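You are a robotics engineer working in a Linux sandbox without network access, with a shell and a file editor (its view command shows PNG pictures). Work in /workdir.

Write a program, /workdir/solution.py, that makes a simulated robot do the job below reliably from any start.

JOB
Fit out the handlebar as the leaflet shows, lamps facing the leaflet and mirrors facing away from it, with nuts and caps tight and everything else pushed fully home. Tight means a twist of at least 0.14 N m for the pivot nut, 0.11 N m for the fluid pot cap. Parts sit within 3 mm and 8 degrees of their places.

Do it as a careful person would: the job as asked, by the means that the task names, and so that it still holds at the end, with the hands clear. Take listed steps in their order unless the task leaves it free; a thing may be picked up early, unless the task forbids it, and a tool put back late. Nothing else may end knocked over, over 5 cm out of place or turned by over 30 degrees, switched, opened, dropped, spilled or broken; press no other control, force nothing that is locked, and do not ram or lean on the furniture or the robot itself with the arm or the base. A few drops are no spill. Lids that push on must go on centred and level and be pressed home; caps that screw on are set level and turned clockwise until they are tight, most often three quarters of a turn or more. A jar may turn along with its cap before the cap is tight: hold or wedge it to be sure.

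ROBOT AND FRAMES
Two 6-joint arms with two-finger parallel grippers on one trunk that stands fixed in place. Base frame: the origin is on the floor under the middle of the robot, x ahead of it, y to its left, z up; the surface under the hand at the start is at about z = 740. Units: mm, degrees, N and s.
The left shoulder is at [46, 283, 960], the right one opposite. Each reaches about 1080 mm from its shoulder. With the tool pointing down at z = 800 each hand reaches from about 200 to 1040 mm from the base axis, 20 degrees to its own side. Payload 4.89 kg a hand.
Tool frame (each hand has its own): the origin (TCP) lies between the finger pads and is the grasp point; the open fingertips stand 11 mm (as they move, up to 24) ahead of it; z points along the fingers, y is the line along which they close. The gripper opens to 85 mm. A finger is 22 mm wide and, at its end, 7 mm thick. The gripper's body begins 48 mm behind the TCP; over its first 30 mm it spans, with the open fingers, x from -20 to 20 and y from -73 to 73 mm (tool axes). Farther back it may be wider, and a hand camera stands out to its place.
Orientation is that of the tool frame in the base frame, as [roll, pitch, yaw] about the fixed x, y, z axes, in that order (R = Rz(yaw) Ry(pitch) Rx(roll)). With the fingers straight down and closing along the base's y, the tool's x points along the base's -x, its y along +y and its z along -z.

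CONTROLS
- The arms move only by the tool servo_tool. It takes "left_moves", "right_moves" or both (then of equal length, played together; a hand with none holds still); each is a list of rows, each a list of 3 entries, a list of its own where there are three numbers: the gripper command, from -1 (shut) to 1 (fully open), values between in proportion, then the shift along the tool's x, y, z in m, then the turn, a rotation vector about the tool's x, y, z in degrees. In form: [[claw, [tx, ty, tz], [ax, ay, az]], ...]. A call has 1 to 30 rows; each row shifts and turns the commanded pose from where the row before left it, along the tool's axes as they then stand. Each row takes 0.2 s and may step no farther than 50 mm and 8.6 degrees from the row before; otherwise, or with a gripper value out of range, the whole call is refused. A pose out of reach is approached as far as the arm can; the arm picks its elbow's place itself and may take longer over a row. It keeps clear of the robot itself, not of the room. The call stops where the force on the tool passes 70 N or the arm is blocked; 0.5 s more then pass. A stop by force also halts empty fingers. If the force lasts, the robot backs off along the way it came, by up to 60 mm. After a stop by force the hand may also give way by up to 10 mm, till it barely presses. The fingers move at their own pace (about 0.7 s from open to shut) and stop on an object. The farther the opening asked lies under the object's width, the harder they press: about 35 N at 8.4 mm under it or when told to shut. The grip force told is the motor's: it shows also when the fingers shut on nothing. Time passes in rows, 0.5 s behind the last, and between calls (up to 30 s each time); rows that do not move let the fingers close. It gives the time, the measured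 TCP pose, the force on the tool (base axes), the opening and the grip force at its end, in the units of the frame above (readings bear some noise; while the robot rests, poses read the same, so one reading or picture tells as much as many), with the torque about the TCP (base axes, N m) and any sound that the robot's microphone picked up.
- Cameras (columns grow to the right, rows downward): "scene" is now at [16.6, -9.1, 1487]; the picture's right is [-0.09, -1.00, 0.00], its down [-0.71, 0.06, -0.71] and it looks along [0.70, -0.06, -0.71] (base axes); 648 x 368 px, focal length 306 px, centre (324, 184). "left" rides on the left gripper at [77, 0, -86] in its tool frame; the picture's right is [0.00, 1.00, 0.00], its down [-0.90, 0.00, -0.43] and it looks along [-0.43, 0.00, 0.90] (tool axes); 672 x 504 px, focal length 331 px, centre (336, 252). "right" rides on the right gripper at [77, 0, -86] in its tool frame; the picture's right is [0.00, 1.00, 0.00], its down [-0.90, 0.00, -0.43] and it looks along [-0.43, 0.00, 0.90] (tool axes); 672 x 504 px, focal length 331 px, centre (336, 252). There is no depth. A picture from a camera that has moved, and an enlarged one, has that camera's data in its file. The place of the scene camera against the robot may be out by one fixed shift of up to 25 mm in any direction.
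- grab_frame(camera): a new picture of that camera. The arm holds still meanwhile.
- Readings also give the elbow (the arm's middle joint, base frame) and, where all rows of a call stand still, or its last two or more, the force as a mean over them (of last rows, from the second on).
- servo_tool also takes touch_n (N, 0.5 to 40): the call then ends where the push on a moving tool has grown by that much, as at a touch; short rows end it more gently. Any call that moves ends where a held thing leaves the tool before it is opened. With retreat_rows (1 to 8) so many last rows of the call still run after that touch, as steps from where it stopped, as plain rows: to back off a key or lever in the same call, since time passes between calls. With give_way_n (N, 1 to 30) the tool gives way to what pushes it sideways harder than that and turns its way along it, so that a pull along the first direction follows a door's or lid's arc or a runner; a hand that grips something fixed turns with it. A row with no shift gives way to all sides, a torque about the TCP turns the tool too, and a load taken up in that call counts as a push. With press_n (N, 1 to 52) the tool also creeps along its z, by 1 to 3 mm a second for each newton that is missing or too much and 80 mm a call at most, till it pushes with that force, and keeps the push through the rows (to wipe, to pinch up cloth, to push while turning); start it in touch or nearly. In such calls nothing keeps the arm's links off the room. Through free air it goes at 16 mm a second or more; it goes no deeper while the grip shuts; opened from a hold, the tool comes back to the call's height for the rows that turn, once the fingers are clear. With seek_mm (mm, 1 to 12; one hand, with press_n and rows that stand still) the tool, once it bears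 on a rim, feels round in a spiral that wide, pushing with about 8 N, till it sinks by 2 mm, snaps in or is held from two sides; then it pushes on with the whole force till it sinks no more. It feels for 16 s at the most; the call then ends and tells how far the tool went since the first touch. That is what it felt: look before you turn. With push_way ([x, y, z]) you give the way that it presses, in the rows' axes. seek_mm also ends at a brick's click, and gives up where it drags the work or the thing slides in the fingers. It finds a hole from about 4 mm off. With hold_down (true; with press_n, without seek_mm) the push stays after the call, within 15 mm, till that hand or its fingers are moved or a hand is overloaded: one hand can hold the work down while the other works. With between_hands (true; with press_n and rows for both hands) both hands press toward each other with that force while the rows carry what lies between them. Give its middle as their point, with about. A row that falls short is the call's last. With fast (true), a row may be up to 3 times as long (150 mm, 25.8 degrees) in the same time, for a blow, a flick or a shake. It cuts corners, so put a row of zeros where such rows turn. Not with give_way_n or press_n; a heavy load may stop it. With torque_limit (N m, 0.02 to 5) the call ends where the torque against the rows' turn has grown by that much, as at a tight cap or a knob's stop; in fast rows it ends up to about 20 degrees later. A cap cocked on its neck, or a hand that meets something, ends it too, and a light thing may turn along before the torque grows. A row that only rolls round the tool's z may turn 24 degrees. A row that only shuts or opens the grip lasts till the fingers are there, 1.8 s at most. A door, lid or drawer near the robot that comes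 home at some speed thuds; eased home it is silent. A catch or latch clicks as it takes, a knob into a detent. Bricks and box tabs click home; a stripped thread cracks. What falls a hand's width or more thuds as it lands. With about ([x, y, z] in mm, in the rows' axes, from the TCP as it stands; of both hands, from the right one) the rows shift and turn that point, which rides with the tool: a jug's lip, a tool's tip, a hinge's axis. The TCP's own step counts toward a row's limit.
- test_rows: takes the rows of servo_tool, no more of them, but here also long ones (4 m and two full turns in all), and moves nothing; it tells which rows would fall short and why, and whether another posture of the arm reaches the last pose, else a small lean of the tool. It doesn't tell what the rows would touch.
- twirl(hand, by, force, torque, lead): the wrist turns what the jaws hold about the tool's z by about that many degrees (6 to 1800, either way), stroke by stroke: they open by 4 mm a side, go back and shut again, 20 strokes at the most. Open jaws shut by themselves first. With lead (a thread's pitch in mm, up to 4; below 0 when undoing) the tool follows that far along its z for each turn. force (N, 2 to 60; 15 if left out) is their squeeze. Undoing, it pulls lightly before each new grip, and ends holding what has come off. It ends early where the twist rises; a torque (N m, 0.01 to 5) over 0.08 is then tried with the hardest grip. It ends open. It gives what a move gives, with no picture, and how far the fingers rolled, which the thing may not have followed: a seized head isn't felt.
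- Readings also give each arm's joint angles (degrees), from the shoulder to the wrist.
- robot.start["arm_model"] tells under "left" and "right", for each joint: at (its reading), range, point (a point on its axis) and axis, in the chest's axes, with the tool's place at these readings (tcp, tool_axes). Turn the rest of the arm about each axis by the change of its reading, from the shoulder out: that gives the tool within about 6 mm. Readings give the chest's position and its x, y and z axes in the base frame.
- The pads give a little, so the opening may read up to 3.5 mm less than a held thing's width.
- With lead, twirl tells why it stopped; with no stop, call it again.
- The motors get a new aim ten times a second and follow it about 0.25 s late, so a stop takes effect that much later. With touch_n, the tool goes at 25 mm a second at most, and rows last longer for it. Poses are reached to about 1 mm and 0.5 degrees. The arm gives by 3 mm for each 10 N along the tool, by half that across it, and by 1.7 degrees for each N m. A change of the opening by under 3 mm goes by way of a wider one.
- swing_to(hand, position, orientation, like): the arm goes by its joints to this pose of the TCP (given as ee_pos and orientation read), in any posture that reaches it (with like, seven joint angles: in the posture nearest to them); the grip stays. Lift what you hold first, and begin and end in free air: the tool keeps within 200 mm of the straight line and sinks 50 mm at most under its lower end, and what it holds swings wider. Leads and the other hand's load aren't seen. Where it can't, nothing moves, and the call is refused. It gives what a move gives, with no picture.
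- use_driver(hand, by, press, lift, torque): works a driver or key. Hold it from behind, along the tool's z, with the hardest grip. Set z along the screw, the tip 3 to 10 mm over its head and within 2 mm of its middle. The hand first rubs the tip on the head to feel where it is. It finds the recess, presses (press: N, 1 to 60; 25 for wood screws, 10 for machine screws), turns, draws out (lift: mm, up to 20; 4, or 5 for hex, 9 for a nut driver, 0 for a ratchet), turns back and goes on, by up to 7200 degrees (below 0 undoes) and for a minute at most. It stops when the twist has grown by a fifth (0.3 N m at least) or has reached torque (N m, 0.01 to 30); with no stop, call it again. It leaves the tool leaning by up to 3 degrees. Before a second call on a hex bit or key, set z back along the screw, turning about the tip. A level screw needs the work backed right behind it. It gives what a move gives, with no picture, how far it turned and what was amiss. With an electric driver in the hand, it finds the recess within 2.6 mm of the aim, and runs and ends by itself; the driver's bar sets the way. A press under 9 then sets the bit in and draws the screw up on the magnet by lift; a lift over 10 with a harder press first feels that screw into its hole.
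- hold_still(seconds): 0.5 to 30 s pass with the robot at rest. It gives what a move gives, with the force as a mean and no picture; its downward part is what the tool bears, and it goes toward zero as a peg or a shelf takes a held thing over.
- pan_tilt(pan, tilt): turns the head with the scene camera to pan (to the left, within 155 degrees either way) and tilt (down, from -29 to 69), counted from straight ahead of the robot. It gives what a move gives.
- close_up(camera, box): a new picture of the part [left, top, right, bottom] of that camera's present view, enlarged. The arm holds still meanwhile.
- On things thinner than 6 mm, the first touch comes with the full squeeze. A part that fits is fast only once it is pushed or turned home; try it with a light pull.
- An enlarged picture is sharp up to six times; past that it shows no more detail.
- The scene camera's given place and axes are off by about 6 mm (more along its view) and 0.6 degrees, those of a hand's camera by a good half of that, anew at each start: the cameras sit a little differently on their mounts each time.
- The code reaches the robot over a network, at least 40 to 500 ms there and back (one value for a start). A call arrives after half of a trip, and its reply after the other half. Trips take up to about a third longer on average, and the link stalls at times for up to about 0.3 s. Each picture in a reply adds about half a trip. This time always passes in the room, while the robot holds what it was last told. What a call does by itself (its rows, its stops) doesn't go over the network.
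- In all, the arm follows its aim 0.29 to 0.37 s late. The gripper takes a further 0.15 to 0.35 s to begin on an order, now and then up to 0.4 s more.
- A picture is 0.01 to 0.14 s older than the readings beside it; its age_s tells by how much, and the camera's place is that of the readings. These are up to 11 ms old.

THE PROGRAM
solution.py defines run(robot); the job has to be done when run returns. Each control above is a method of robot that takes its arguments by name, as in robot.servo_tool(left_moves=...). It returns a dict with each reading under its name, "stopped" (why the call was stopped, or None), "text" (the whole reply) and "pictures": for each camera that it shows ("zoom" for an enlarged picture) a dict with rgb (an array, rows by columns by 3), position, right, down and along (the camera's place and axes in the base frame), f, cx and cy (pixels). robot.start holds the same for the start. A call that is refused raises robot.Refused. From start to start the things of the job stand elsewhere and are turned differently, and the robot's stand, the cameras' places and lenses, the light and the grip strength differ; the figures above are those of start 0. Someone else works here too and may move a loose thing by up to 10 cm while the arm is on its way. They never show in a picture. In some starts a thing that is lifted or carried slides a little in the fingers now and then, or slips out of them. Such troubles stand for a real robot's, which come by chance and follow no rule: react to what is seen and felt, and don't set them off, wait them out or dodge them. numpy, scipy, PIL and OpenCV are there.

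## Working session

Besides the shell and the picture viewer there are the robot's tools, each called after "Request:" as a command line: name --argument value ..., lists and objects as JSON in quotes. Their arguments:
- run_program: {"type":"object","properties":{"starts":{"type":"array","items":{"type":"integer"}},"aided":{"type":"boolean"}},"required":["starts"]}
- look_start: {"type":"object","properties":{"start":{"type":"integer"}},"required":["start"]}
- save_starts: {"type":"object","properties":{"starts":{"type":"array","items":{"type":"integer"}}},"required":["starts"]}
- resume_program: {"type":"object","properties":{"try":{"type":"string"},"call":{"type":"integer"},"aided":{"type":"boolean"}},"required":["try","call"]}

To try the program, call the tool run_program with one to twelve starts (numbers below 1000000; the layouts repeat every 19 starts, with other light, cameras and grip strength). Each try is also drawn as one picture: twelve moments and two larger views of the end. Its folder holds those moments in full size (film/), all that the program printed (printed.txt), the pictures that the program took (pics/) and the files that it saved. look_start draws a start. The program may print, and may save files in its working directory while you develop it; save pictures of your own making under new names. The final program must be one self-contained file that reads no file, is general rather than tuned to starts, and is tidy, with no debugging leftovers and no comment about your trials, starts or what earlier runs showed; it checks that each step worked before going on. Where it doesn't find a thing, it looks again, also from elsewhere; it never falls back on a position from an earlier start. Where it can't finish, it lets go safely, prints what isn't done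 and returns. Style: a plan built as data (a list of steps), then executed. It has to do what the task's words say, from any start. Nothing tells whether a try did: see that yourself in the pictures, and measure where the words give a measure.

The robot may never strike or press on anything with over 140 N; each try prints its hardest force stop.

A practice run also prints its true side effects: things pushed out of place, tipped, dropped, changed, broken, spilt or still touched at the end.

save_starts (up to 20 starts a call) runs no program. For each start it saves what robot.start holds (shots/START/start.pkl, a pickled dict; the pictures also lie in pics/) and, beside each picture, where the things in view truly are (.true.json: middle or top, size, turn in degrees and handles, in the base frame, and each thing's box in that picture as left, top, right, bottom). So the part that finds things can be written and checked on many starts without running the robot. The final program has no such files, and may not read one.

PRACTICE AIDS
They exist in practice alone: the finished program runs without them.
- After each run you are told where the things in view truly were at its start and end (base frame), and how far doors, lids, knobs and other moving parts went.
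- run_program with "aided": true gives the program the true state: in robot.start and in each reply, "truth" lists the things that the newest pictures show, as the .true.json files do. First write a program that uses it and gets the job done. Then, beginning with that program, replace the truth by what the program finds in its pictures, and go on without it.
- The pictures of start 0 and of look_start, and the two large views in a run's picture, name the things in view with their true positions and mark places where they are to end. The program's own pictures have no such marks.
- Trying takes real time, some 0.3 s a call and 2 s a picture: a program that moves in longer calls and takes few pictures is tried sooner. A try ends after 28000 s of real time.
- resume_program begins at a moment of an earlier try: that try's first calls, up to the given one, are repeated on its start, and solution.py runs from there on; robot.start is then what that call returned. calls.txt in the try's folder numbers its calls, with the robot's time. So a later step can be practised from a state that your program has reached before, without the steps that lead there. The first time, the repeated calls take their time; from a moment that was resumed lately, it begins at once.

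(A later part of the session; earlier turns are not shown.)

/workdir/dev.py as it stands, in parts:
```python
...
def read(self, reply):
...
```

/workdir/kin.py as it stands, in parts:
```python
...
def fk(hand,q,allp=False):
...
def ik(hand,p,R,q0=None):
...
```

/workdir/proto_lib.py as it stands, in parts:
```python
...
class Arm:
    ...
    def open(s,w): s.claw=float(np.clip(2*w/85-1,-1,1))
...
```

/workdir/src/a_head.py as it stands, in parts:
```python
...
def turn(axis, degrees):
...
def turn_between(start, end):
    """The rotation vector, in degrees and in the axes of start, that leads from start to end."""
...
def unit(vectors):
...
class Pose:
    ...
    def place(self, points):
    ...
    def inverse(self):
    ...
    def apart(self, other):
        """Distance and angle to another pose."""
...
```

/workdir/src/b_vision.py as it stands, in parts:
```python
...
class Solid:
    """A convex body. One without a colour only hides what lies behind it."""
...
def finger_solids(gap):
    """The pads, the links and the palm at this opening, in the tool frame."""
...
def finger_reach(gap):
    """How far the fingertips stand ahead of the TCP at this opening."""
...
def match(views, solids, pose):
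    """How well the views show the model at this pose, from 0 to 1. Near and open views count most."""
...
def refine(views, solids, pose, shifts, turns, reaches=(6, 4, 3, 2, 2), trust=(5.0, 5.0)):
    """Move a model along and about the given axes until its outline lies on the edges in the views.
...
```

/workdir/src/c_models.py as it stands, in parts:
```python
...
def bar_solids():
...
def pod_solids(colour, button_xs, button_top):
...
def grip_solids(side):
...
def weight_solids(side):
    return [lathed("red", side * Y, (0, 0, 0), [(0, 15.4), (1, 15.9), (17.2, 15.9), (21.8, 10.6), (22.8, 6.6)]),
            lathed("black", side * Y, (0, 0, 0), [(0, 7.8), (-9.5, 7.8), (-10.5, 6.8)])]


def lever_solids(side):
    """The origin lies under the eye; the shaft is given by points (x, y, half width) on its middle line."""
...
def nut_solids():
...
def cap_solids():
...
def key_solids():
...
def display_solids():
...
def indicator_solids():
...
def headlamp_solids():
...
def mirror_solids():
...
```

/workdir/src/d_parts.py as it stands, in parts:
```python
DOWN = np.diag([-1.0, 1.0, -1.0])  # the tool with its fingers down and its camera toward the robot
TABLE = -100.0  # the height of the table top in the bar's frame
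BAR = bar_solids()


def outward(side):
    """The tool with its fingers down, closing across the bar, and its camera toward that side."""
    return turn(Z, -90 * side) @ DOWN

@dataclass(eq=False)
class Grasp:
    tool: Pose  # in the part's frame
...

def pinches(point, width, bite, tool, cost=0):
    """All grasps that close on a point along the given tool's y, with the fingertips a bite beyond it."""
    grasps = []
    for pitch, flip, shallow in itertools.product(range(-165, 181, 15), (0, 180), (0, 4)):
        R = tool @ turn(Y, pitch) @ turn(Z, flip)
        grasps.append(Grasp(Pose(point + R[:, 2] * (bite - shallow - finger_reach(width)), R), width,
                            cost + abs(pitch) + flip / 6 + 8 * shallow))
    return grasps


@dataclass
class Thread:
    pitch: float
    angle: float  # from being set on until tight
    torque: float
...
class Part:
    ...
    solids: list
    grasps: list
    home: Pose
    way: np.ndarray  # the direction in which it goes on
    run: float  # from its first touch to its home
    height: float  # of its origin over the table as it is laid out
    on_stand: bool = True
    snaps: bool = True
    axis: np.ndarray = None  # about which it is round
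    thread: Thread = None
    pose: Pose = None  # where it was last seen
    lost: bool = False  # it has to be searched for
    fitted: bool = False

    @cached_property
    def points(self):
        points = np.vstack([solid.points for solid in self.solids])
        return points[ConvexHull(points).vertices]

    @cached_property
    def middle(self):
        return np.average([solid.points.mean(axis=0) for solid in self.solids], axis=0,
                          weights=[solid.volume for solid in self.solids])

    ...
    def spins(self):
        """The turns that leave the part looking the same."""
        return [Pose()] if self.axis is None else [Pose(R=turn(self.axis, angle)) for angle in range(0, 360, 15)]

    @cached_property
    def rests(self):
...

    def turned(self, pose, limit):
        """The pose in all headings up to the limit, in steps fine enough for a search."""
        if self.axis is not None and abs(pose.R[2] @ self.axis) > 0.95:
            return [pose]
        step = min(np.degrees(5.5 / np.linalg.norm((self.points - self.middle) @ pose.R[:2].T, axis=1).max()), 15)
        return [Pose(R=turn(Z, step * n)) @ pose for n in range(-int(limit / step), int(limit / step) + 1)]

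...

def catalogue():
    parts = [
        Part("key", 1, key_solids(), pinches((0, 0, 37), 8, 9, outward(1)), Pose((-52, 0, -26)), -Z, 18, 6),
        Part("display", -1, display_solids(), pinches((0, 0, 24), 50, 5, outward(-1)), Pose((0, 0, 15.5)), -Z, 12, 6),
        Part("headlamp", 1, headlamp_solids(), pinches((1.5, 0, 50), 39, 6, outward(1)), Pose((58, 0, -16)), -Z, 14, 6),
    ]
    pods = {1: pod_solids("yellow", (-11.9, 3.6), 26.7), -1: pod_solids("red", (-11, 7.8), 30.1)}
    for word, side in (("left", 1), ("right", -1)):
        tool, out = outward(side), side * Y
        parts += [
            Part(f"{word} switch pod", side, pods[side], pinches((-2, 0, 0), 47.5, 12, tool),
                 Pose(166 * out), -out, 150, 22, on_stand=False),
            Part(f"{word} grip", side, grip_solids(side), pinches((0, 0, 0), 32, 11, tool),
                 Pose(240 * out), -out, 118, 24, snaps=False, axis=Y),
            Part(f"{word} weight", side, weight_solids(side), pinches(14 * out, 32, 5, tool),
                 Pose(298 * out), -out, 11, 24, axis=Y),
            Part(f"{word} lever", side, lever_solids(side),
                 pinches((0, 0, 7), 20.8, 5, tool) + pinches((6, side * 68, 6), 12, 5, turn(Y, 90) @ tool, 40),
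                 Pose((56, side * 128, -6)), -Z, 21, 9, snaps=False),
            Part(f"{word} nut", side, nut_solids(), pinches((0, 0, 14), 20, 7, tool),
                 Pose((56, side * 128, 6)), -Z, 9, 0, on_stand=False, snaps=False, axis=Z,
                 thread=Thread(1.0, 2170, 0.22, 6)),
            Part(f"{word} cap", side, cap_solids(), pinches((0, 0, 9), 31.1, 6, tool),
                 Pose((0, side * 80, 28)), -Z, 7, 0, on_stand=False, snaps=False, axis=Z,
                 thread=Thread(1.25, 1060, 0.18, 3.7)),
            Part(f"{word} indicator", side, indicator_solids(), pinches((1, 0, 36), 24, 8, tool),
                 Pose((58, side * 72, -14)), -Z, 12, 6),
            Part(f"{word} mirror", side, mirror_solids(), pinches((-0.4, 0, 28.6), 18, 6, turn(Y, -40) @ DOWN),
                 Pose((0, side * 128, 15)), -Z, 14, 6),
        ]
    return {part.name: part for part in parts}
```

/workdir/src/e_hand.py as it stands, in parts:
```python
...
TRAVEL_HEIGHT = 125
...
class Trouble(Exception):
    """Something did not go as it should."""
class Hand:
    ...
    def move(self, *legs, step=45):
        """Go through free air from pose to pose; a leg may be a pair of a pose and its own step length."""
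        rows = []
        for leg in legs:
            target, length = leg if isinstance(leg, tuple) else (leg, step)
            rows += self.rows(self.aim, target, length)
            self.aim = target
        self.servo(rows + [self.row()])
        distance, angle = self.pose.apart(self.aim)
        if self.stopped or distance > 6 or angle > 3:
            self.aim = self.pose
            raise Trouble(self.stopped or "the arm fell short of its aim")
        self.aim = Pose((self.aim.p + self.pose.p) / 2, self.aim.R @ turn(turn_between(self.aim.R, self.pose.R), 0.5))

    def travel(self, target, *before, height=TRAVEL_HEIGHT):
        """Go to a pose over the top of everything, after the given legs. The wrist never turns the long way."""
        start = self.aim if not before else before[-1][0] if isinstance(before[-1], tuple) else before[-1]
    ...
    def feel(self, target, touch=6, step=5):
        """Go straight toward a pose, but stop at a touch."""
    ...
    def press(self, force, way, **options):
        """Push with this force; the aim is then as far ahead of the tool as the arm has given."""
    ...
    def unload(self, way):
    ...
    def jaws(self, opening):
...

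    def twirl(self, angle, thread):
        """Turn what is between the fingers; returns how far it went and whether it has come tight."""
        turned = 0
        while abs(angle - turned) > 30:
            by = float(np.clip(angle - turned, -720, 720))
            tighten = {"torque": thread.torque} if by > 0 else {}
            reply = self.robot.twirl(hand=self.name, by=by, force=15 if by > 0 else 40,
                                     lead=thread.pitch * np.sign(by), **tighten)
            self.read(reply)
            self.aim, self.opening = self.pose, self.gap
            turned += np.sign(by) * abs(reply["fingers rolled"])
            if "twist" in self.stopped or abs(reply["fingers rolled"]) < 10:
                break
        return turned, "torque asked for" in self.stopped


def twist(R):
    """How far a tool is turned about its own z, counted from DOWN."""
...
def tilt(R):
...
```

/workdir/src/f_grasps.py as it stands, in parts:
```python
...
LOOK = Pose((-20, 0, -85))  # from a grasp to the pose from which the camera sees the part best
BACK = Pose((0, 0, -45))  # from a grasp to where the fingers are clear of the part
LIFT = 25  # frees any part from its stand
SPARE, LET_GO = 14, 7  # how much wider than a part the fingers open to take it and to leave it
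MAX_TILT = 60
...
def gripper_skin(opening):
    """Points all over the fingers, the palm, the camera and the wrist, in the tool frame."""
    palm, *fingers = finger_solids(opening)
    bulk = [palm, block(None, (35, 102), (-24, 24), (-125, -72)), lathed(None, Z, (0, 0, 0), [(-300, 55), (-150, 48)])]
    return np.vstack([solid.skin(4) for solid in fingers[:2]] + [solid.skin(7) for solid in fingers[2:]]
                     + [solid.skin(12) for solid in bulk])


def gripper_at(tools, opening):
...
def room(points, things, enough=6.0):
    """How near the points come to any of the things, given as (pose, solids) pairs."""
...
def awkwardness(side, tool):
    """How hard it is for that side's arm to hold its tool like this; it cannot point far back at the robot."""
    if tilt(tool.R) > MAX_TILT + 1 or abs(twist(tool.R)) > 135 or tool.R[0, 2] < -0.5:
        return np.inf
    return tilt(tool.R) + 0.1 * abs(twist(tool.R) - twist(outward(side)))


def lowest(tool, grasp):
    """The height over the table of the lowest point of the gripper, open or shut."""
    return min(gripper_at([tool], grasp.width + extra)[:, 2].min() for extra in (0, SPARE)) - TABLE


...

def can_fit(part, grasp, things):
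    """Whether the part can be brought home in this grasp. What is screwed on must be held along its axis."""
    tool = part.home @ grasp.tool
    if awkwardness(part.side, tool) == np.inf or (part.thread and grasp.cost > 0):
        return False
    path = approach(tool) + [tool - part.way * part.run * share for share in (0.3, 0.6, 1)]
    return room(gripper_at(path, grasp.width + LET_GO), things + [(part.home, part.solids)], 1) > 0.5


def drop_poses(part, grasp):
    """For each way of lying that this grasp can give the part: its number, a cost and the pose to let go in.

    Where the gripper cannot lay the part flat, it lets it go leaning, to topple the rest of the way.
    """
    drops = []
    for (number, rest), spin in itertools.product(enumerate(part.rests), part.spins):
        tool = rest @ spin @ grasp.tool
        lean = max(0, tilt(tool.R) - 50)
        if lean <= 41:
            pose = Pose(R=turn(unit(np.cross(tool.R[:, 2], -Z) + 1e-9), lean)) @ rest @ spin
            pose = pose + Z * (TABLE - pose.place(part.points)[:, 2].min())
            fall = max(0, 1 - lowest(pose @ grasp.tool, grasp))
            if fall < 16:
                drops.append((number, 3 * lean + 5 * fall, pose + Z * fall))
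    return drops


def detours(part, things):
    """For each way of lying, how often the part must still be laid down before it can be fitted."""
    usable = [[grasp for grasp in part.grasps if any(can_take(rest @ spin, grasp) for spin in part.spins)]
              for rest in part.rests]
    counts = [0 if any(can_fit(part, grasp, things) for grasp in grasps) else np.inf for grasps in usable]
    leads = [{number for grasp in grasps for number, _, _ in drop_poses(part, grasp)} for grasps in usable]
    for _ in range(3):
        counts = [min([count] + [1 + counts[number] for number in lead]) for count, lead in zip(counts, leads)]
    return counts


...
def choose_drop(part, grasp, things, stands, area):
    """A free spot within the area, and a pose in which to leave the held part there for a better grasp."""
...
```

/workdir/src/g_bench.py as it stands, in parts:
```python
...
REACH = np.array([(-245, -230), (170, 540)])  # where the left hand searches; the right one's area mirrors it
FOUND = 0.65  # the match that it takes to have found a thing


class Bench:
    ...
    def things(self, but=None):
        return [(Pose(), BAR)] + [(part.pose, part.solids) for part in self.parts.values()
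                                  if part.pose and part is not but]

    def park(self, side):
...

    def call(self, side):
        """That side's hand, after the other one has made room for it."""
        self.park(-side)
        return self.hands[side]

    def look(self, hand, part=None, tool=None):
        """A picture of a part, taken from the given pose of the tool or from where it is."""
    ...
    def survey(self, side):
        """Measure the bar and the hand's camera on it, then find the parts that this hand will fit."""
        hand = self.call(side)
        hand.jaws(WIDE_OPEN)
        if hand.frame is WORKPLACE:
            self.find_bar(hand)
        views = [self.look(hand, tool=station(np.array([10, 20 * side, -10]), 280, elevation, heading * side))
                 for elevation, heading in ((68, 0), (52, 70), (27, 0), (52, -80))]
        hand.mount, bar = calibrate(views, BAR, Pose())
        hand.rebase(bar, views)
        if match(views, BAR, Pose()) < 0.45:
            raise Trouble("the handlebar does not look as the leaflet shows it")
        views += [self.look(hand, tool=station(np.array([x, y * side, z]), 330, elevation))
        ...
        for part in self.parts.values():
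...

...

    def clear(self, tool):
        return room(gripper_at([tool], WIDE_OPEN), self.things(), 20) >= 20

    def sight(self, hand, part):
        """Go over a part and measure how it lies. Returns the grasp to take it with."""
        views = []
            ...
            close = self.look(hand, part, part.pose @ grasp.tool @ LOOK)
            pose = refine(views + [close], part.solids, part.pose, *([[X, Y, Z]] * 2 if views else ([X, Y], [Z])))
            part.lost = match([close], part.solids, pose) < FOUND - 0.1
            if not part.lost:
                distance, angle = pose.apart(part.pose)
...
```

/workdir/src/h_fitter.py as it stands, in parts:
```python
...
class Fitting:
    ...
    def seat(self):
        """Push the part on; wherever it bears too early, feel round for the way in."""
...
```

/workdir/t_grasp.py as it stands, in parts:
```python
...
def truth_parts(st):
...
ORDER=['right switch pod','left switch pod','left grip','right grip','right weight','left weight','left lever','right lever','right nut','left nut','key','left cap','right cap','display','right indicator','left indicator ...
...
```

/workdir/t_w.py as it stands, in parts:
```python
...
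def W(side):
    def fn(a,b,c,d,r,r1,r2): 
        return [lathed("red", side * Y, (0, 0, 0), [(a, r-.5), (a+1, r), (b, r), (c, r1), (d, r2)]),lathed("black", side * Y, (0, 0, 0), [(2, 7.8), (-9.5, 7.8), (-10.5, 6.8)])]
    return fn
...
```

```bash
cd /workdir && mkdir -p old && cp -r src old/src_016 && python3 - <<'E'
import re
def sub(f,a,b,n=1):
    s=open(f).read();assert s.count(a)>=1,(f,a);open(f,'w').write(s.replace(a,b) if n==0 else s.replace(a,b,n))
f='src/c_models.py'
sub(f,'''[(0, 15.4), (1, 15.9), (17.2, 15.9), (21.8, 10.6), (22.8, 6.6)]''','''[(2, 15.3), (3, 15.8), (18.2, 15.8), (20.5, 12.8), (22.3, 6.6)]''')
sub(f,'''[(0, 7.8), (-9.5, 7.8), (-10.5, 6.8)]''','''[(2, 7.8), (-9.5, 7.8), (-10.5, 6.8)]''')
f='src/d_parts.py'
s=open(f).read()
a=s.index('def pinches');b=s.index('@dataclass\nclass Thread')
s=s[:a]+'''def pinches(point, width, bite, tool, cost=0):
    """All grasps that close on a point along the given tool's y.

    The fingertips go a bite beyond the point. Where room is short they go less far, or take it with a corner only.
    """
    grasps, holds = [], [(0, bite, 0), (0, bite - 4, 32), (8, 2, 80), (-8, 2, 80)]
    for pitch, flip, (aside, depth, extra) in itertools.product(range(-165, 181, 15), (0, 180), holds):
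        R = tool @ turn(Y, pitch) @ turn(Z, flip)
        grasps.append(Grasp(Pose(point + R @ (aside, 0, depth - finger_reach(width)), R), width,
                            cost + abs(pitch) + flip / 6 + extra))
    return grasps


'''+s[b:]
a=s.index('    @cached_property\n    def rests');b=s.index('    def turned')
s=s[:a]+'''    def depth(self, downs):
        """How high the middle is when the part stands on the table with these directions down."""
        return ((self.points - self.middle) @ np.transpose(downs)).max(axis=0)

    def standing(self, down):
        R = Rotation.align_vectors([-Z], [down])[0].as_matrix()
        return Pose(Z * (TABLE - (self.points @ R[2]).min()), R)

    @cached_property
    def rests(self):
        """The ways in which the part can lie on the table: those from which any small tilt lifts its middle."""
        downs = []
        for down in sorted(ConvexHull(self.points).equations[:, :3], key=self.depth):
            tilted = unit(down + np.vstack([0.15 * BALL, 0.35 * BALL]))
            if (self.depth(tilted) > self.depth(down) - 0.1).all() and all(
                    spin.place(down) @ other < 0.9 for other in downs for spin in self.spins):
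                downs.append(down)
        return [self.standing(down) for down in downs]

    @cached_property
    def landings(self):
        """Poses from which the part settles into a rest, flat or leaning: (the rest's number, the lean, the pose)."""
        landings = [(number, 0, rest) for number, rest in enumerate(self.rests)]
        for (number, rest), other in itertools.product(enumerate(self.rests), self.rests):
            if abs(rest.R[2] @ other.R[2]) < 0.3:
                edge = unit(np.cross(rest.R[2], other.R[2]))
                leaning, steeper = (turn(edge, lean) @ -rest.R[2] for lean in (LEAN, LEAN + 10))
                if self.depth(steeper) > self.depth(leaning):
                    landings.append((number, LEAN, self.standing(leaning)))
        return landings

    def short(self, pose):
        """How far the part is from its home, along its way."""
        return (self.home.p - pose.p) @ self.way

    def started(self, pose):
        """Whether the part is on its way home, between its hovering place and its seat."""
        short = self.short(pose)
        return -5 < short < self.run + HOVER + 5 and (self.home - short * self.way).apart(pose)[0] < 15

'''+s[b:]
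s=s.replace('''BAR = bar_solids()
''','''BAR = bar_solids()
LEAFLET = [Solid([(x, y, z) for x, z in ((135, -80), (235, 170), (400, 170), (400, -80)) for y in (-270, 270)])]
HOVER = 15  # the gap between a part and its first touch when it is lined up
LEAN = 40  # of a part that is let go to topple
''')
a=s.index('def catalogue')
s=s[:a]+'''def catalogue():
    """The first pinches of each part are the usual ones; the others serve when it has fallen over."""
    parts = [
        Part("key", 1, key_solids(), pinches((0, 0, 37), 8, 9, outward(1)) + pinches((0, 0, 36), 24, 6, DOWN, 40),
             Pose((-52, 0, -26)), -Z, 18, 6),
        Part("display", -1, display_solids(),
             pinches((0, 0, 24), 50, 5, outward(-1)) + pinches((0, 25, 22), 20, 8, turn(X, 90) @ DOWN, 40),
             Pose((0, 0, 15.5)), -Z, 12, 6),
        Part("headlamp", 1, headlamp_solids(),
             pinches((1.5, 0, 50), 39, 6, outward(1)) + pinches((10, 0, 50), 50, 6, DOWN, 40),
             Pose((58, 0, -16)), -Z, 14, 6),
    ]
    pods = {1: pod_solids("yellow", (-11.9, 3.6), 26.7), -1: pod_solids("red", (-11, 7.8), 30.1)}
    for word, side in (("left", 1), ("right", -1)):
        tool, out = outward(side), side * Y
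        parts += [
            Part(f"{word} switch pod", side, pods[side],
                 pinches((-2, 0, 0), 47.5, 12, tool) + pinches((0, 0, 0), 32, 12, DOWN, 40),
                 Pose(166 * out), -out, 150, 22, on_stand=False),
            Part(f"{word} grip", side, grip_solids(side), pinches((0, 0, 0), 32, 11, tool),
                 Pose(240 * out), -out, 118, 24, snaps=False, axis=Y),
            Part(f"{word} weight", side, weight_solids(side), pinches(14 * out, 32, 5, tool),
                 Pose(298 * out), -out, 13, 24, axis=Y),
            Part(f"{word} lever", side, lever_solids(side),
                 pinches((0, 0, 7), 20.8, 5, tool) + pinches((0, 0, 6), 12, 1, turn(Y, 90) @ tool, 40),
                 Pose((56, side * 128, -6)), -Z, 21, 9, snaps=False),
            Part(f"{word} nut", side, nut_solids(), pinches((0, 0, 14), 20, 7, tool),
                 Pose((56, side * 128, 6)), -Z, 9, 0, on_stand=False, snaps=False, axis=Z,
                 thread=Thread(1.0, 2170, 0.22, 6)),
            Part(f"{word} cap", side, cap_solids(), pinches((0, 0, 9), 31.1, 6, tool),
                 Pose((0, side * 80, 28)), -Z, 7, 0, on_stand=False, snaps=False, axis=Z,
                 thread=Thread(1.25, 1060, 0.18, 3.7)),
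            Part(f"{word} indicator", side, indicator_solids(),
                 pinches((1, 0, 36), 24, 8, tool) + pinches((-2, 0, 36), 30.6, 6, DOWN, 40),
                 Pose((58, side * 72, -14)), -Z, 12, 6),
            Part(f"{word} mirror", side, mirror_solids(),
                 pinches((-0.4, 0, 28.6), 18, 6, turn(Y, -40) @ DOWN) + pinches((0, 0, 28.6), 18, 6, tool, 40),
                 Pose((0, side * 128, 15)), -Z, 14, 6),
        ]
    return {part.name: part for part in parts}
'''
open(f,'w').write(s)
f='src/f_grasps.py'
s=open(f).read()
a=s.index('def lowest');b=s.index('def can_fit')
s=s[:a]+'''def lowest(tool, openings):
    """The height over the table of the gripper's lowest point at these openings."""
    return min((gripper_skin(round(opening)) @ tool.R[2]).min() for opening in openings) + tool.p[2] - TABLE


def can_take(pose, grasp):
    tool = pose @ grasp.tool
    return tilt(tool.R) <= MAX_TILT + 1 and lowest(tool, (grasp.width, grasp.width + SPARE)) > 1


'''+s[b:]
a=s.index('def drop_poses');b=s.index('def detours')
s=s[:a]+'''def drop_poses(part, grasp):
    """For each way of lying that this grasp can give the part: its number, a cost and the pose to let go in.

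    Where the gripper cannot lay the part flat, it stands it on the table leaning, to topple the rest of the way.
    """
    drops = []
    for (number, lean, pose), spin in itertools.product(part.landings, part.spins):
        tool = pose @ spin @ grasp.tool
        if tilt(tool.R) <= MAX_TILT + 1:
            fall = max(0, 0.5 - lowest(tool, [grasp.width]))
            if fall < (1.5 if lean else 6):
                drops.append((number, 3 * lean + 15 * fall + tilt(tool.R), pose @ spin + Z * fall))
    return drops


'''+s[b:]
open(f,'w').write(s)
E
cat > t_det.py <<'E'
from lib import *
from t_grasp import truth_parts,ORDER
import time,sys
parts=truth_parts(0)
for n in ORDER:
    p=parts[n]
    if (len(sys.argv)<2 or any(a in n for a in sys.argv[1:])):
        th=[(Pose(),BAR),(Pose(),LEAFLET)]+[(q.pose,q.solids) for q in parts.values() if q is not p and q.pose is not None]
        t=time.time();c=detours(p,th)
        print('%-17s %.1fs'%(n,time.time()-t),'leanings',[(a,l) for a,l,_ in p.landings if l])
        for r,k in zip(p.rests,c): print('      down',(-r.R[2]).round(2).tolist(),'depth %.1f'%p.depth(-r.R[2]),k)
    p.pose=p.home
E
timeout 550 python3 t_det.py right key display headlamp
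```

```text
right switch pod  0.6s leanings [(0, 40), (0, 40), (0, 40), (0, 40), (0, 40), (1, 40), (1, 40), (1, 40), (1, 40), (1, 40), (2, 40), (4, 40), (4, 40), (6, 40)]
      down [-0.0, -1.0, -0.0] depth 16.0 0
      down [0.0, 1.0, -0.0] depth 16.0 0
      down [1.0, -0.0, -0.0] depth 22.8 1
      down [-0.0, -0.0, -1.0] depth 23.2 0
      down [-1.0, -0.0, -0.0] depth 24.6 1
      down [-0.78, -0.0, 0.63] depth 25.9 1
      down [0.0, -0.0, 1.0] depth 28.8 1
right grip        0.6s leanings [(0, 40), (0, 40)]
      down [0.71, -0.03, -0.71] depth 17.5 0
      down [-0.0, -1.0, -0.0] depth 42.4 0
      down [0.0, 1.0, -0.0] depth 73.6 0
right weight      0.5s leanings [(0, 40), (1, 40)]
      down [-0.0, -1.0, -0.0] depth 11.8 0
      down [-0.5, -0.0, -0.87] depth 15.7 0
      down [0.0, 1.0, -0.0] depth 21.0 0
right lever       0.2s leanings [(0, 40), (0, 40), (1, 40), (1, 40)]
      down [-0.0, -0.0, -1.0] depth 6.0 0
      down [0.0, -0.0, 1.0] depth 6.0 inf
      down [-1.0, -0.09, -0.0] depth 8.3 1
      down [1.0, 0.06, -0.0] depth 10.2 1
right nut         0.4s leanings [(0, 40), (1, 40)]
      down [0.0, -0.0, 1.0] depth 9.2 2
      down [-0.71, 0.71, 0.0] depth 9.8 1
      down [-0.0, -0.0, -1.0] depth 11.1 0
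key               0.1s leanings []
      down [1.0, -0.0, -0.0] depth 3.8 inf
      down [-1.0, -0.0, -0.0] depth 3.8 inf
right cap         0.5s leanings [(0, 40), (1, 40)]
      down [0.0, -0.0, 1.0] depth 6.8 inf
      down [-0.0, -0.0, -1.0] depth 6.9 0
      down [0.71, 0.71, -0.0] depth 15.5 1
display           0.1s leanings [(0, 40), (0, 40), (3, 40), (3, 40)]
      down [0.0, -0.0, 1.0] depth 10.4 inf
      down [0.58, -0.0, -0.81] depth 20.5 inf
      down [-0.58, -0.0, -0.81] depth 20.7 inf
      down [-0.0, -0.0, -1.0] depth 21.8 0
      down [1.0, -0.0, -0.0] depth 24.2 1
      down [-1.0, -0.0, -0.0] depth 24.6 1
right indicator   0.2s leanings [(0, 40), (0, 40), (0, 40), (1, 40), (1, 40), (1, 40), (2, 40), (2, 40)]
      down [-1.0, -0.0, -0.0] depth 10.8 2
      down [1.0, -0.0, -0.0] depth 12.2 0
      down [0.0, -0.0, 1.0] depth 14.9 1
      down [0.1, -1.0, -0.0] depth 15.1 0
      down [0.1, 1.0, -0.0] depth 15.1 0
headlamp          0.4s leanings [(0, 40), (0, 40), (0, 40), (0, 40), (1, 40), (1, 40), (2, 40), (2, 40), (3, 40), (3, 40), (3, 40), (3, 40), (4, 40), (5, 40)]
      down [-1.0, -0.0, -0.0] depth 15.5 2
      down [-0.12, 0.96, -0.26] depth 22.2 0
      down [-0.12, -0.96, -0.26] depth 22.2 0
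      down [1.0, -0.0, -0.0] depth 23.8 0
      down [-0.12, 0.26, 0.96] depth 25.3 1
      down [-0.12, -0.26, 0.96] depth 25.3 1
right mirror      0.1s leanings []
      down [-1.0, -0.0, 0.05] depth 8.6 inf
      down [1.0, -0.0, -0.0] depth 8.6 0
```

```bash
cd /workdir && python3 - <<'E'
def sub(f,a,b,n=1):
    s=open(f).read();assert s.count(a)>=1,(f,a);open(f,'w').write(s.replace(a,b) if n==0 else s.replace(a,b,n))
f='src/d_parts.py'
sub(f,'(8, 2, 80), (-8, 2, 80)','(9.5, 1, 80), (-9.5, 1, 80)')
sub(f,'pinches((0, 25, 22), 20, 8, turn(X, 90) @ DOWN, 40)','pinches((0, 0, 22), 79, 6, DOWN, 40)')
f='src/f_grasps.py'
sub(f,'palm, *fingers = finger_solids(opening)','palm, *fingers = finger_solids(min(opening, WIDE_OPEN))')
E
timeout 550 python3 t_det.py "right cap" key display "right mirror" "right nut"; cat kin.py
```

```text
right nut         0.4s leanings [(0, 40), (1, 40)]
      down [0.0, -0.0, 1.0] depth 9.2 2
      down [-0.71, 0.71, 0.0] depth 9.8 1
      down [-0.0, -0.0, -1.0] depth 11.1 0
key               0.1s leanings []
      down [1.0, -0.0, -0.0] depth 3.8 0
      down [-1.0, -0.0, -0.0] depth 3.8 inf
right cap         0.5s leanings [(0, 40), (1, 40)]
      down [0.0, -0.0, 1.0] depth 6.8 2
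      down [-0.0, -0.0, -1.0] depth 6.9 0
      down [0.71, 0.71, -0.0] depth 15.5 1
display           0.3s leanings [(0, 40), (0, 40), (3, 40), (3, 40)]
      down [0.0, -0.0, 1.0] depth 10.4 1
      down [0.58, -0.0, -0.81] depth 20.5 0
      down [-0.58, -0.0, -0.81] depth 20.7 0
      down [-0.0, -0.0, -1.0] depth 21.8 0
      down [1.0, -0.0, -0.0] depth 24.2 0
      down [-1.0, -0.0, -0.0] depth 24.6 1
right mirror      0.1s leanings []
      down [-1.0, -0.0, 0.05] depth 8.6 inf
      down [1.0, -0.0, -0.0] depth 8.6 0
import numpy as np, pickle
from scipy.spatial.transform import Rotation as Rot
from scipy.optimize import least_squares
S=pickle.load(open('/workdir/shots/0/start.pkl','rb'))
J=[0,1,3,4,5,6]
def fk(hand,q,allp=False):
    m=S['arm_model'][hand]
    R=np.eye(3);t=np.zeros(3);pts=[]
    for j,a in zip(J,q):
        p=np.array(m['point'][j]);ax=np.array(m['axis'][j]);ax=ax/np.linalg.norm(ax)
        pts.append(R@p+t+[0,0,960])
        Rj=Rot.from_rotvec(ax*np.radians(a-m['at'][j])).as_matrix()
        t=t+R@(p-Rj@p);R=R@Rj
    P=R@np.array(m['tcp'])+t+[0,0,960]
    RR=R@np.array(m['tool_axes']).T
    return (P,RR,pts) if allp else (P,RR)
def ik(hand,p,R,q0=None):
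    m=S['arm_model'][hand]
    if q0 is None: q0=[0,25,75,95,90,0]
    def f(q):
        P,RR=fk(hand,q)
        return np.r_[P-p,200*Rot.from_matrix(RR@R.T).as_rotvec()]
    r=least_squares(f,q0)
    return r.x,np.linalg.norm(r.fun)
if __name__=='__main__':
    print(fk('right',[20.6, 37.2, 71.7, 116.9, 93.2, 20.5]))
    D=np.diag([-1.,1,-1])
    for p in ([790,-40,900],[830,-40,900],[830,-40,1050],[830,40,900],[830,-150,1000],[846,-420,1000],[830,100,1000],[790,-40,1150]):
        print(p,*[np.round(x,1) for x in ik('right',np.array(p),D)],*[np.round(x,1) for x in ik('left',np.array(p),D)])
```

```bash
cd /workdir && cat > t_ik.py <<'E'
from kin import *
from lib import turn,X,Y,Z,DOWN,outward
for name,p in (('left',[740,88,890]),('left',[800,30,870]),('right',[740,-168,890]),('left',[688,-40,855]),('left',[600,100,760])):
  for t in (0,30,45,60):
    R=turn(Y,t)@DOWN
    for back in (0,85):
        P=np.array(p)-R[:,2]*back+(0,0,100 if back else 0)
        q,e=ik(name,P,R);_,_,pts=fk(name,q,True)
        print(name,p,t,back,'z',R[:,2].round(2),q.round(0),round(e,1),'wrist',pts[3].round(0))
E
timeout 100 python3 t_ik.py
```

```text
left [740, 88, 890] 0 0 z [ 0.  0. -1.] [ 16.  41.  71. 112.  90.  16.] 0.0 wrist [ 678.  237. 1132.]
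left [740, 88, 890] 0 85 z [ 0.  0. -1.] [16. 37. 51. 88. 90. 16.] 0.0 wrist [ 678.  237. 1317.]
left [740, 88, 890] 30 0 z [-0.5   0.   -0.87] [14. 63. 28. 62. 83. 12.] 0.0 wrist [ 806.  232. 1149.]
left [740, 88, 890] 30 85 z [-0.5   0.   -0.87] [12. 65. -0. 45. 82. 12.] 44.4 wrist [ 780.  258. 1311.]
left [740, 88, 890] 45 0 z [-0.71  0.   -0.71] [12. 78. -0. 38. 80. 10.] 21.0 wrist [ 838.  242. 1134.]
left [740, 88, 890] 45 85 z [-0.71  0.   -0.71] [10. 67. -0. 41. 77. 11.] 87.0 wrist [ 797.  281. 1284.]
left [740, 88, 890] 60 0 z [-0.87  0.   -0.5 ] [11. 79. -0. 31. 76.  8.] 56.3 wrist [ 847.  262. 1114.]
left [740, 88, 890] 60 85 z [-0.87  0.   -0.5 ] [ 8. 69. -0. 35. 71. 10.] 125.5 wrist [ 815.  305. 1250.]
left [800, 30, 870] 0 0 z [ 0.  0. -1.] [ 19.  54.  50. 104.  90.  19.] 0.0 wrist [ 746.  182. 1112.]
left [800, 30, 870] 0 85 z [ 0.  0. -1.] [19. 54. 23. 77. 90. 19.] 0.0 wrist [ 746.  182. 1297.]
left [800, 30, 870] 30 0 z [-0.5   0.   -0.87] [16. 78. -0. 56. 81. 15.] 29.0 wrist [ 828.  197. 1126.]
left [800, 30, 870] 30 85 z [-0.5   0.   -0.87] [14. 67. -0. 57. 78. 15.] 82.8 wrist [ 789.  231. 1276.]
left [800, 30, 870] 45 0 z [-0.71  0.   -0.71] [14. 79. -0. 49. 76. 13.] 65.8 wrist [ 836.  219. 1116.]
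left [800, 30, 870] 45 85 z [-0.71  0.   -0.71] [12. 69. -0. 52. 72. 15.] 125.4 wrist [ 805.  257. 1252.]
left [800, 30, 870] 60 0 z [-0.87  0.   -0.5 ] [12. 80. -0. 42. 70. 12.] 101.5 wrist [ 845.  242. 1101.]
left [800, 30, 870] 60 85 z [-0.87  0.   -0.5 ] [10. 71. -0. 47. 65. 15.] 164.0 wrist [ 822.  284. 1222.]
right [740, -168, 890] 0 0 z [ 0.  0. -1.] [ 10.  37.  78. 115.  90.  10.] 0.0 wrist [ 663. -310. 1132.]
right [740, -168, 890] 0 85 z [ 0.  0. -1.] [10. 31. 60. 91. 90. 10.] 0.0 wrist [ 663. -310. 1317.]
right [740, -168, 890] 30 0 z [-0.5   0.   -0.87] [ 8. 56. 41. 67. 86.  7.] 0.0 wrist [ 793. -306. 1149.]
right [740, -168, 890] 30 85 z [-0.5   0.   -0.87] [ 7. 64. -0. 41. 85.  7.] 29.9 wrist [ 788. -319. 1316.]
right [740, -168, 890] 45 0 z [-0.71  0.   -0.71] [ 8. 78. -0. 34. 84.  6.] 4.9 wrist [ 850. -306. 1133.]
right [740, -168, 890] 45 85 z [-0.71  0.   -0.71] [ 6. 66. -0. 37. 82.  6.] 73.8 wrist [ 804. -338. 1289.]
right [740, -168, 890] 60 0 z [-0.87  0.   -0.5 ] [ 7. 79. -0. 28. 82.  4.] 40.9 wrist [ 857. -322. 1112.]
right [740, -168, 890] 60 85 z [-0.87  0.   -0.5 ] [ 4. 69. -0. 32. 78.  5.] 113.9 wrist [ 820. -357. 1255.]
left [688, -40, 855] 0 0 z [ 0.  0. -1.] [ 26.  46.  67. 114.  90.  26.] 0.0 wrist [ 655.  118. 1097.]
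left [688, -40, 855] 0 85 z [ 0.  0. -1.] [26. 40. 50. 90. 90. 26.] 0.0 wrist [ 655.  118. 1282.]
left [688, -40, 855] 30 0 z [-0.5   0.   -0.87] [23. 66. 27. 65. 79. 20.] 0.0 wrist [ 777.  111. 1112.]
left [688, -40, 855] 30 85 z [-0.5   0.   -0.87] [21. 67. -0. 48. 77. 20.] 39.2 wrist [ 762.  144. 1275.]
left [688, -40, 855] 45 0 z [-0.71  0.   -0.71] [21. 80. -0. 42. 74. 16.] 20.4 wrist [ 809.  124. 1097.]
left [688, -40, 855] 45 85 z [-0.71  0.   -0.71] [18. 69. -0. 43. 70. 18.] 78.4 wrist [ 784.  173. 1247.]
left [688, -40, 855] 60 0 z [-0.87  0.   -0.5 ] [19. 82. -0. 35. 68. 14.] 53.2 wrist [ 822.  148. 1076.]
left [688, -40, 855] 60 85 z [-0.87  0.   -0.5 ] [16. 72. -0. 37. 63. 17.] 113.8 wrist [ 806.  200. 1211.]
left [600, 100, 760] 0 0 z [ 0.  0. -1.] [ 18.  37. 102. 139.  90.  18.] 0.0 wrist [ 545.  252. 1002.]
left [600, 100, 760] 0 85 z [ 0.  0. -1.] [ 18.  22.  93. 115.  90.  18.] 0.0 wrist [ 545.  252. 1187.]
left [600, 100, 760] 30 0 z [-0.5   0.   -0.87] [15. 48. 78. 96. 82. 13.] 0.0 wrist [ 670.  246. 1018.]
left [600, 100, 760] 30 85 z [-0.5   0.   -0.87] [14. 43. 59. 72. 83. 13.] 0.0 wrist [ 711.  245. 1192.]
left [600, 100, 760] 45 0 z [-0.71  0.   -0.71] [14. 57. 63. 75. 80. 10.] 0.0 wrist [ 733.  241. 1001.]
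left [600, 100, 760] 45 85 z [-0.71  0.   -0.71] [13. 58. 35. 49. 81.  9.] 0.0 wrist [ 791.  240. 1161.]
left [600, 100, 760] 60 0 z [-0.87  0.   -0.5 ] [14. 68. 46. 54. 78.  7.] 0.0 wrist [790. 235. 967.]
left [600, 100, 760] 60 85 z [-0.87  0.   -0.5 ] [12. 79. -0. 22. 78.  7.] 13.1 wrist [ 843.  244. 1114.]
```

```bash
cd /workdir && python3 - <<'E'
def sub(f,a,b,n=1):
    s=open(f).read();assert s.count(a)>=1,(f,a);open(f,'w').write(s.replace(a,b) if n==0 else s.replace(a,b,n))
f='src/d_parts.py'
sub(f,'''    axis: np.ndarray = None  # about which it is round
''','''    axis: np.ndarray = None  # about which it looks the same after every step
    step: int = 15
''')
sub(f,'for angle in range(0, 360, 15)]\n\n    def depth','for angle in range(0, 360, self.step)]\n\n    def depth')
sub(f,'''        return [Pose()] if self.axis is None else [Pose(R=turn(self.axis, angle)) for angle in range(0, 360, self.step)]
''','''        if self.axis is None:
            return [Pose()]
        return [Pose(R=turn(self.axis, angle)) for angle in range(0, 360, self.step)]
''')
sub(f,'if self.axis is not None and abs(pose.R[2] @ self.axis) > 0.95:','if len(self.spins) > 2 and abs(pose.R[2] @ self.axis) > 0.95:')
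sub(f,'Pose((-52, 0, -26)), -Z, 18, 6),','Pose((-52, 0, -26)), -Z, 18, 6, axis=Z, step=180),')
f='src/f_grasps.py'
sub(f,'''it cannot point far back at the robot."""
    if tilt(tool.R) > MAX_TILT + 1 or abs(twist(tool.R)) > 135 or tool.R[0, 2] < -0.5:''','''its wrist cannot go far beyond the bar."""
    if tilt(tool.R) > MAX_TILT + 1 or abs(twist(tool.R)) > 135 or tool.place((0, 0, -330))[0] > 100:''')
f='src/e_hand.py'
sub(f,'''        distance, angle = self.pose.apart(self.aim)
        if self.stopped or distance > 6 or angle > 3:
            self.aim = self.pose
            raise Trouble(self.stopped or "the arm fell short of its aim")
        self.aim = Pose((self.aim.p + self.pose.p) / 2, self.aim.R @ turn(turn_between(self.aim.R, self.pose.R), 0.5))
''','''        distance, angle = self.pose.apart(self.aim)
        if self.stopped or distance > 15 or angle > 6:
            self.aim = self.pose
            raise Trouble(self.stopped or "the arm fell short of its aim")
        share = 1 if distance > 3 else 0.5  # a small miss is partly the arm's own scatter
        self.aim = Pose(self.aim.p + share * (self.pose.p - self.aim.p),
                        self.aim.R @ turn(turn_between(self.aim.R, self.pose.R), share))
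''')
sub(f,'''    def twirl(self, angle, thread):
        """Turn what is between the fingers; returns how far it went and whether it has come tight."""''','''    def twirl(self, angle, thread):
        """Turn what is between the fingers by this angle at most, and tell whether it has come tight."""''')
sub(f,'return turned, "torque asked for" in self.stopped','return "torque asked for" in self.stopped')
f='src/g_bench.py'
sub(f,'''        return [(Pose(), BAR)] + [(part.pose, part.solids) for part in self.parts.values()
                                  if part.pose and part is not but]''','''        return [(Pose(), BAR), (Pose(), LEAFLET)] + [(part.pose, part.solids) for part in self.parts.values()
                                                     if part.pose and part is not but]''')
sub(f,'''            pose = refine(views + [close], part.solids, part.pose, *([[X, Y, Z]] * 2 if views else ([X, Y], [Z])))
            part.lost = match([close], part.solids, pose) < FOUND - 0.1
''','''            if part.started(part.pose):
                pose = part.seen_near(close, part.pose)
            else:
                pose = refine(views + [close], part.solids, part.pose, *([[X, Y, Z]] * 2 if views else ([X, Y], [Z])))
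            part.lost = match([close], part.solids, pose) < (STILL_THERE if part.started(pose) else FOUND - 0.1)
''')
sub(f,'''FOUND = 0.65  # the match that it takes to have found a thing
''','''FOUND = 0.65  # the match that it takes to have found a thing
STILL_THERE = 0.35  # and to believe that it is where the hand had it
''')
f='src/d_parts.py'
sub(f,'''    def turned(self, pose, limit):''','''    def seen_near(self, view, pose):
        """Where a view shows the part, which is at this pose on the bar or has not come quite so far."""
        poses = [refine([view], self.solids, pose - back * self.way, [4 * self.way, X, Y, Z], 2 * np.eye(3),
                        (4, 3, 2), (0.5, 0.5)) for back in (0, 4, 8)]
        return poses[np.argmax([match([view], self.solids, each) - 0.03 * n for n, each in enumerate(poses)])]

    def turned(self, pose, limit):''')
E
cat > src/h_fitter.py <<'E'

# ---------------------------------------------------------------- fitting a part

ATTEMPTS = 8
PUSH = 18
LAST_TURN = 110  # of a nut or cap, before it is tight


class Fitting:
    """The work on one part, from the table to its home."""

    def __init__(self, bench, name):
        self.bench, self.part = bench, bench.parts[name]
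        self.hand = bench.hands[self.part.side]
        self.grasp = None
        self.hold = None  # the part's pose in the tool's frame, while the hand has it
        self.looks = None  # from the hold to the pose in which the model best covers the held part in a picture
        self.misses = 0  # with this hold

    def run(self):
        part = self.part
        for _ in range(ATTEMPTS):
            try:
                if not self.hold:
                    self.pick_up()
                if self.misses >= 2:
                    self.set_down(part.pose)
                elif not can_fit(part, self.grasp, self.bench.things(but=part)):
                    self.set_down(self.bench.free_place(part, self.grasp))
                else:
                    self.put_on()
                    part.pose, part.fitted = part.home, True
                    return
            except Trouble as trouble:
                print(f"{part.name}: {trouble}")
                self.recover()
        if self.hold:
            self.set_down(part.pose)
        raise Trouble(f"the {part.name} would not go on")

    @property
    def held(self):
        return self.hand.pose @ self.hold

    def holding(self):
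        return self.hand.opening == 0 and abs(self.hand.gap - self.grasp.width) < 3.5

    def check_grip(self):
        if not self.holding():
            raise Trouble("it is not between the fingers")

    def recover(self):
        """After a trouble, go on holding the part if it is still there; else open and back off."""
        hand, part = self.hand, self.part
        if self.hold and self.holding():
            self.misses += 1
            return
        if self.hold:
            part.pose, self.hold = self.held, None
            part.lost = not part.started(part.pose)
        if hand.opening == 0:
            hand.jaws(self.grasp.width + LET_GO)
        if room(gripper_at([hand.aim], hand.opening), self.bench.things(), 15) < 15 or hand.aim.p[2] < TABLE + 50:
            hand.feel(hand.aim @ BACK, touch=20)

    def pick_up(self):
        bench, hand, part = self.bench, self.hand, self.part
        bench.park(-part.side)
        self.grasp = bench.sight(hand, part)
        tool = part.pose @ self.grasp.tool
        hand.move(tool @ BACK, step=25)
        hand.feel(tool)
        if hand.pose.apart(tool)[0] > 4:
            raise Trouble("the fingers met something on the way to it")
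        hand.jaws(0)
        self.check_grip()
        hold = Pose((hand.pose.inverse() @ tool).p * (1, 0, 1)) @ self.grasp.tool.inverse()
        view = bench.look(hand, part)
        seen = refine([view], part.solids, hand.pose @ hold, np.eye(3), np.eye(3), (4, 3, 2), (2, 2))
        if match([view], part.solids, seen) < STILL_THERE and not part.started(part.pose):
            raise Trouble("it does not sit in the fingers as it should")
        self.hold, self.looks, self.misses = hold, (hand.pose @ hold).inverse() @ seen, 0
        if not part.started(part.pose):
            hand.move((hand.aim + LIFT * Z, 5), (hand.aim @ BACK + LIFT * Z, 25))
            self.check_grip()

    def bring(self, pose):
        """Carry the part to a pose, over the top of everything, and allow for any slide in the fingers."""
        hand, part = self.hand, self.part
        self.check_grip()
        if not (part.started(self.held) and part.started(pose)):
            tool, points = pose @ self.hold.inverse(), self.hold.place(part.points)
            hanging = -min((points @ R[2]).min() for R in (hand.aim.R, tool.R))
            hand.travel(tool, height=max(TRAVEL_HEIGHT, 75 + hanging))
            self.check_grip()
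        self.measure_hold()
        tool = pose @ self.hold.inverse()
        if max(hand.pose.apart(tool)) > 2:
            hand.move(tool, step=10)

    def measure_hold(self):
        """A part slides between the pads, and mostly downward."""
        hand, part = self.hand, self.part
        view, (across, closing, _) = self.bench.look(hand, part), hand.pose.R.T
        down = unit(closing * closing[2] - Z)
        poses = [refine([view], part.solids, self.held @ self.looks + slide * down, [4 * down, across], [closing],
                        (4, 3, 2, 2), (0.5, 1)) for slide in range(0, 17, 4)]
        scores = [match([view], part.solids, pose) - 0.02 * n for n, pose in enumerate(poses)]
        if max(scores) > max(STILL_THERE, match([view], part.solids, self.held @ self.looks) + 0.15):
            self.hold = hand.pose.inverse() @ poses[np.argmax(scores)] @ self.looks.inverse()

    def draw_off(self):
        """Take a part that has started on its way back out, unless it is fast. Tells whether it is free."""
        hand, part = self.hand, self.part
        if part.started(self.held):
            hand.feel(hand.aim + part.way * (part.short(self.held) - part.run - HOVER), touch=12)
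        return not part.started(self.held) or part.short(self.held) > part.run

    def let_go(self, spare):
        """Open the fingers and draw them back. Of two that stand one over the other, the lower one stays put."""
        hand, self.hold = self.hand, None
        if hand.opening == 0:
            upward = np.clip(5 * hand.aim.R[2, 1], -1, 1) * hand.aim.R[:, 1]
            hand.opening = hand.gap + spare
            hand.move(hand.aim + upward * spare / 2, hand.aim + upward * spare / 2)
        hand.move((hand.aim @ BACK, 12), (hand.aim @ LOOK, 25))

    def set_down(self, pose):
        hand, part = self.hand, self.part
        if self.draw_off() and not part.started(pose):
            self.bring(pose + LIFT * Z)
            hand.feel(pose @ self.hold.inverse() - 1.5 * Z, touch=4, step=3)
            if self.held.p[2] > pose.p[2] + 4:
                hand.press(8, -Z, seek_mm=4)
            hand.unload(-Z)
        part.pose = self.held
        part.lost = not part.started(part.pose)
        self.let_go(LET_GO)

    def put_on(self):
        hand, part = self.hand, self.part
        if self.draw_off():
            self.bring(part.home - part.way * (part.run + HOVER))
        hand.sounds = ""
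        self.seat()
        if part.thread:
            self.screw_on()
        else:
            self.push_home()
        part.pose = part.home
        self.let_go(LET_GO)
        self.check_home()

    def seat(self):
        """Push the part on; wherever it bears too early, feel round for the way in."""
        hand, part = self.hand, self.part
        slack = part.thread.lift + 1.5 if part.thread else 3
        for spiral in (4, 4, 7):
            hand.feel(hand.aim + part.way * (part.short(self.held) + 3))
            self.check_grip()
            if not part.thread and (part.short(self.held) < slack or "snap" in hand.sounds):
                return
            hand.press(8 if part.thread else 15, part.way, seek_mm=spiral)
            self.check_grip()
            if part.short(self.held) < slack or "snap" in hand.sounds:
                return
        raise Trouble(f"it stops {part.short(self.held):.0f} mm short of its home")

    def push_home(self):
        hand, part = self.hand, self.part
        for force in (PUSH, 2 * PUSH):
            hand.press(force, part.way)
            hand.unload(part.way)
            self.check_grip()
            if not part.snaps or "snap" in hand.sounds.rsplit("pop")[-1]:
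                return

    def screw_on(self):
        hand, part, thread = self.hand, self.part, self.part.thread
        lever = self.bench.lever_under(part)
        part.pose, self.hold = self.held, None
        square = Pose(part.pose.p) @ self.grasp.tool
        if max(hand.pose.apart(square)) > 2.5:
            hand.jaws(self.grasp.width + SPARE)
            hand.feel(square)
        if hand.twirl(thread.angle - LAST_TURN, thread):
            jammed = part.short(hand.pose @ self.grasp.tool.inverse()) > 2.5
            hand.twirl(-thread.angle if jammed else -LAST_TURN, thread)
            if jammed:
                raise Trouble("it has jammed on its thread")
        if lever:
            self.straighten(lever)
        if not hand.twirl(900, thread):
            raise Trouble("it does not come tight")

    def straighten(self, lever):
        """A turning nut drags its lever round, so set the lever's end right before the nut bites."""
        hand = self.hand
        nut = Pose(hand.pose.p, outward(hand.side))
        end = lever.solids[1].points.mean(axis=0)
        tool = lever.home @ Pose(R=turn(Z, 0.7)) @ Pose(end + Z * (finger_reach(14) - 12), outward(hand.side))
        hand.jaws(self.grasp.width + SPARE)
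        hand.move((hand.aim + 60 * Z, 15), tool + 70 * Z)
        hand.jaws(45)
        hand.move(tool, step=15)
        for opening in (25, 14, 45):
            hand.jaws(opening)
        hand.move((tool + 70 * Z, 25), nut + 60 * Z)
        hand.jaws(self.grasp.width + SPARE)
        hand.move(nut + 20 * Z, step=20)
        hand.feel(nut)

    def check_home(self):
        """See that the part has stayed where the hand left it, and that a nut has its lever in line."""
        bench, hand, part = self.bench, self.hand, self.part
        view = bench.look(hand, part)
        part.pose = part.seen_near(view, part.home)
        if match([view], part.solids, part.pose) < STILL_THERE:
            part.lost = True
            raise Trouble("it has not stayed on")
        if part.short(part.pose) > 2:
            raise Trouble("it is not fully home")
        lever = bench.lever_under(part)
        if lever:
            view = bench.look(hand, lever, lever.home @ Pose((0, 40 * part.side, 110), outward(part.side)))
            pose = refine([view], lever.solids, lever.home, [X / 4, Y / 4], [Z], (10, 6, 4, 3, 2))
            if pose.place(lever.middle)[0] - lever.home.place(lever.middle)[0] > 99:
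                raise Trouble("its lever is out of line")
E
python3 - <<'E'
def sub(f,a,b,n=1):
    s=open(f).read();assert s.count(a)>=1,(f,a);open(f,'w').write(s.replace(a,b) if n==0 else s.replace(a,b,n))
f='/workdir/src/g_bench.py'
sub(f,'''    def call(self, side):
        """That side's hand, after the other one has made room for it."""
        self.park(-side)
        return self.hands[side]

''','''    def lever_under(self, part):
        return self.parts[part.name.replace("nut", "lever")] if "nut" in part.name else None

''')
sub(f,'''        hand = self.call(side)
''','''        hand = self.hands[side]
        self.park(-side)
''')
sub(f,'''    def clear(self, tool):''','''    def free_place(self, part, grasp):
        """Where to lay the held part down for a better grasp: somewhere among the places of the parts."""
        places = np.vstack(self.places)
        area = np.array([places.min(axis=0), places.max(axis=0)])
        return choose_drop(part, grasp, self.things(but=part), self.stands, area)

    def clear(self, tool):''')
E
cat src/g_bench.py | sed -n 1,40p
```

```text
# ---------------------------------------------------------------- finding things

REACH = np.array([(-245, -230), (170, 540)])  # where the left hand searches; the right one's area mirrors it
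FOUND = 0.65  # the match that it takes to have found a thing
STILL_THERE = 0.35  # and to believe that it is where the hand had it


class Bench:
    """What is known about the bar and the parts, and the looking that keeps it up to date."""

    def __init__(self, robot):
        self.hands = {1: Hand(robot, "left", 1), -1: Hand(robot, "right", -1)}
        self.parts = catalogue()
        self.stands, self.places = [], []

    def things(self, but=None):
        return [(Pose(), BAR), (Pose(), LEAFLET)] + [(part.pose, part.solids) for part in self.parts.values()
                                                     if part.pose and part is not but]

    def park(self, side):
        hand, rest = self.hands[side], Pose((-220, 480 * side, 260), outward(side))
        if hand.aim.apart(rest)[0] > 80:
            hand.opening = WIDE_OPEN
            hand.travel(rest)

    def lever_under(self, part):
        return self.parts[part.name.replace("nut", "lever")] if "nut" in part.name else None

    def look(self, hand, part=None, tool=None):
        """A picture of a part, taken from the given pose of the tool or from where it is."""
        if tool:
            hand.travel(tool)
        view = hand.look()
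        view.screens = self.things(but=part) if part else []
        return view

    def find_bar(self, hand):
        poses = [Pose(R=turn(Z, heading)) for heading in range(-20, 21, 2)]
        for x, y in ((0, 0), (-90, 0), (0, 200), (0, -200), (90, 0)):
```

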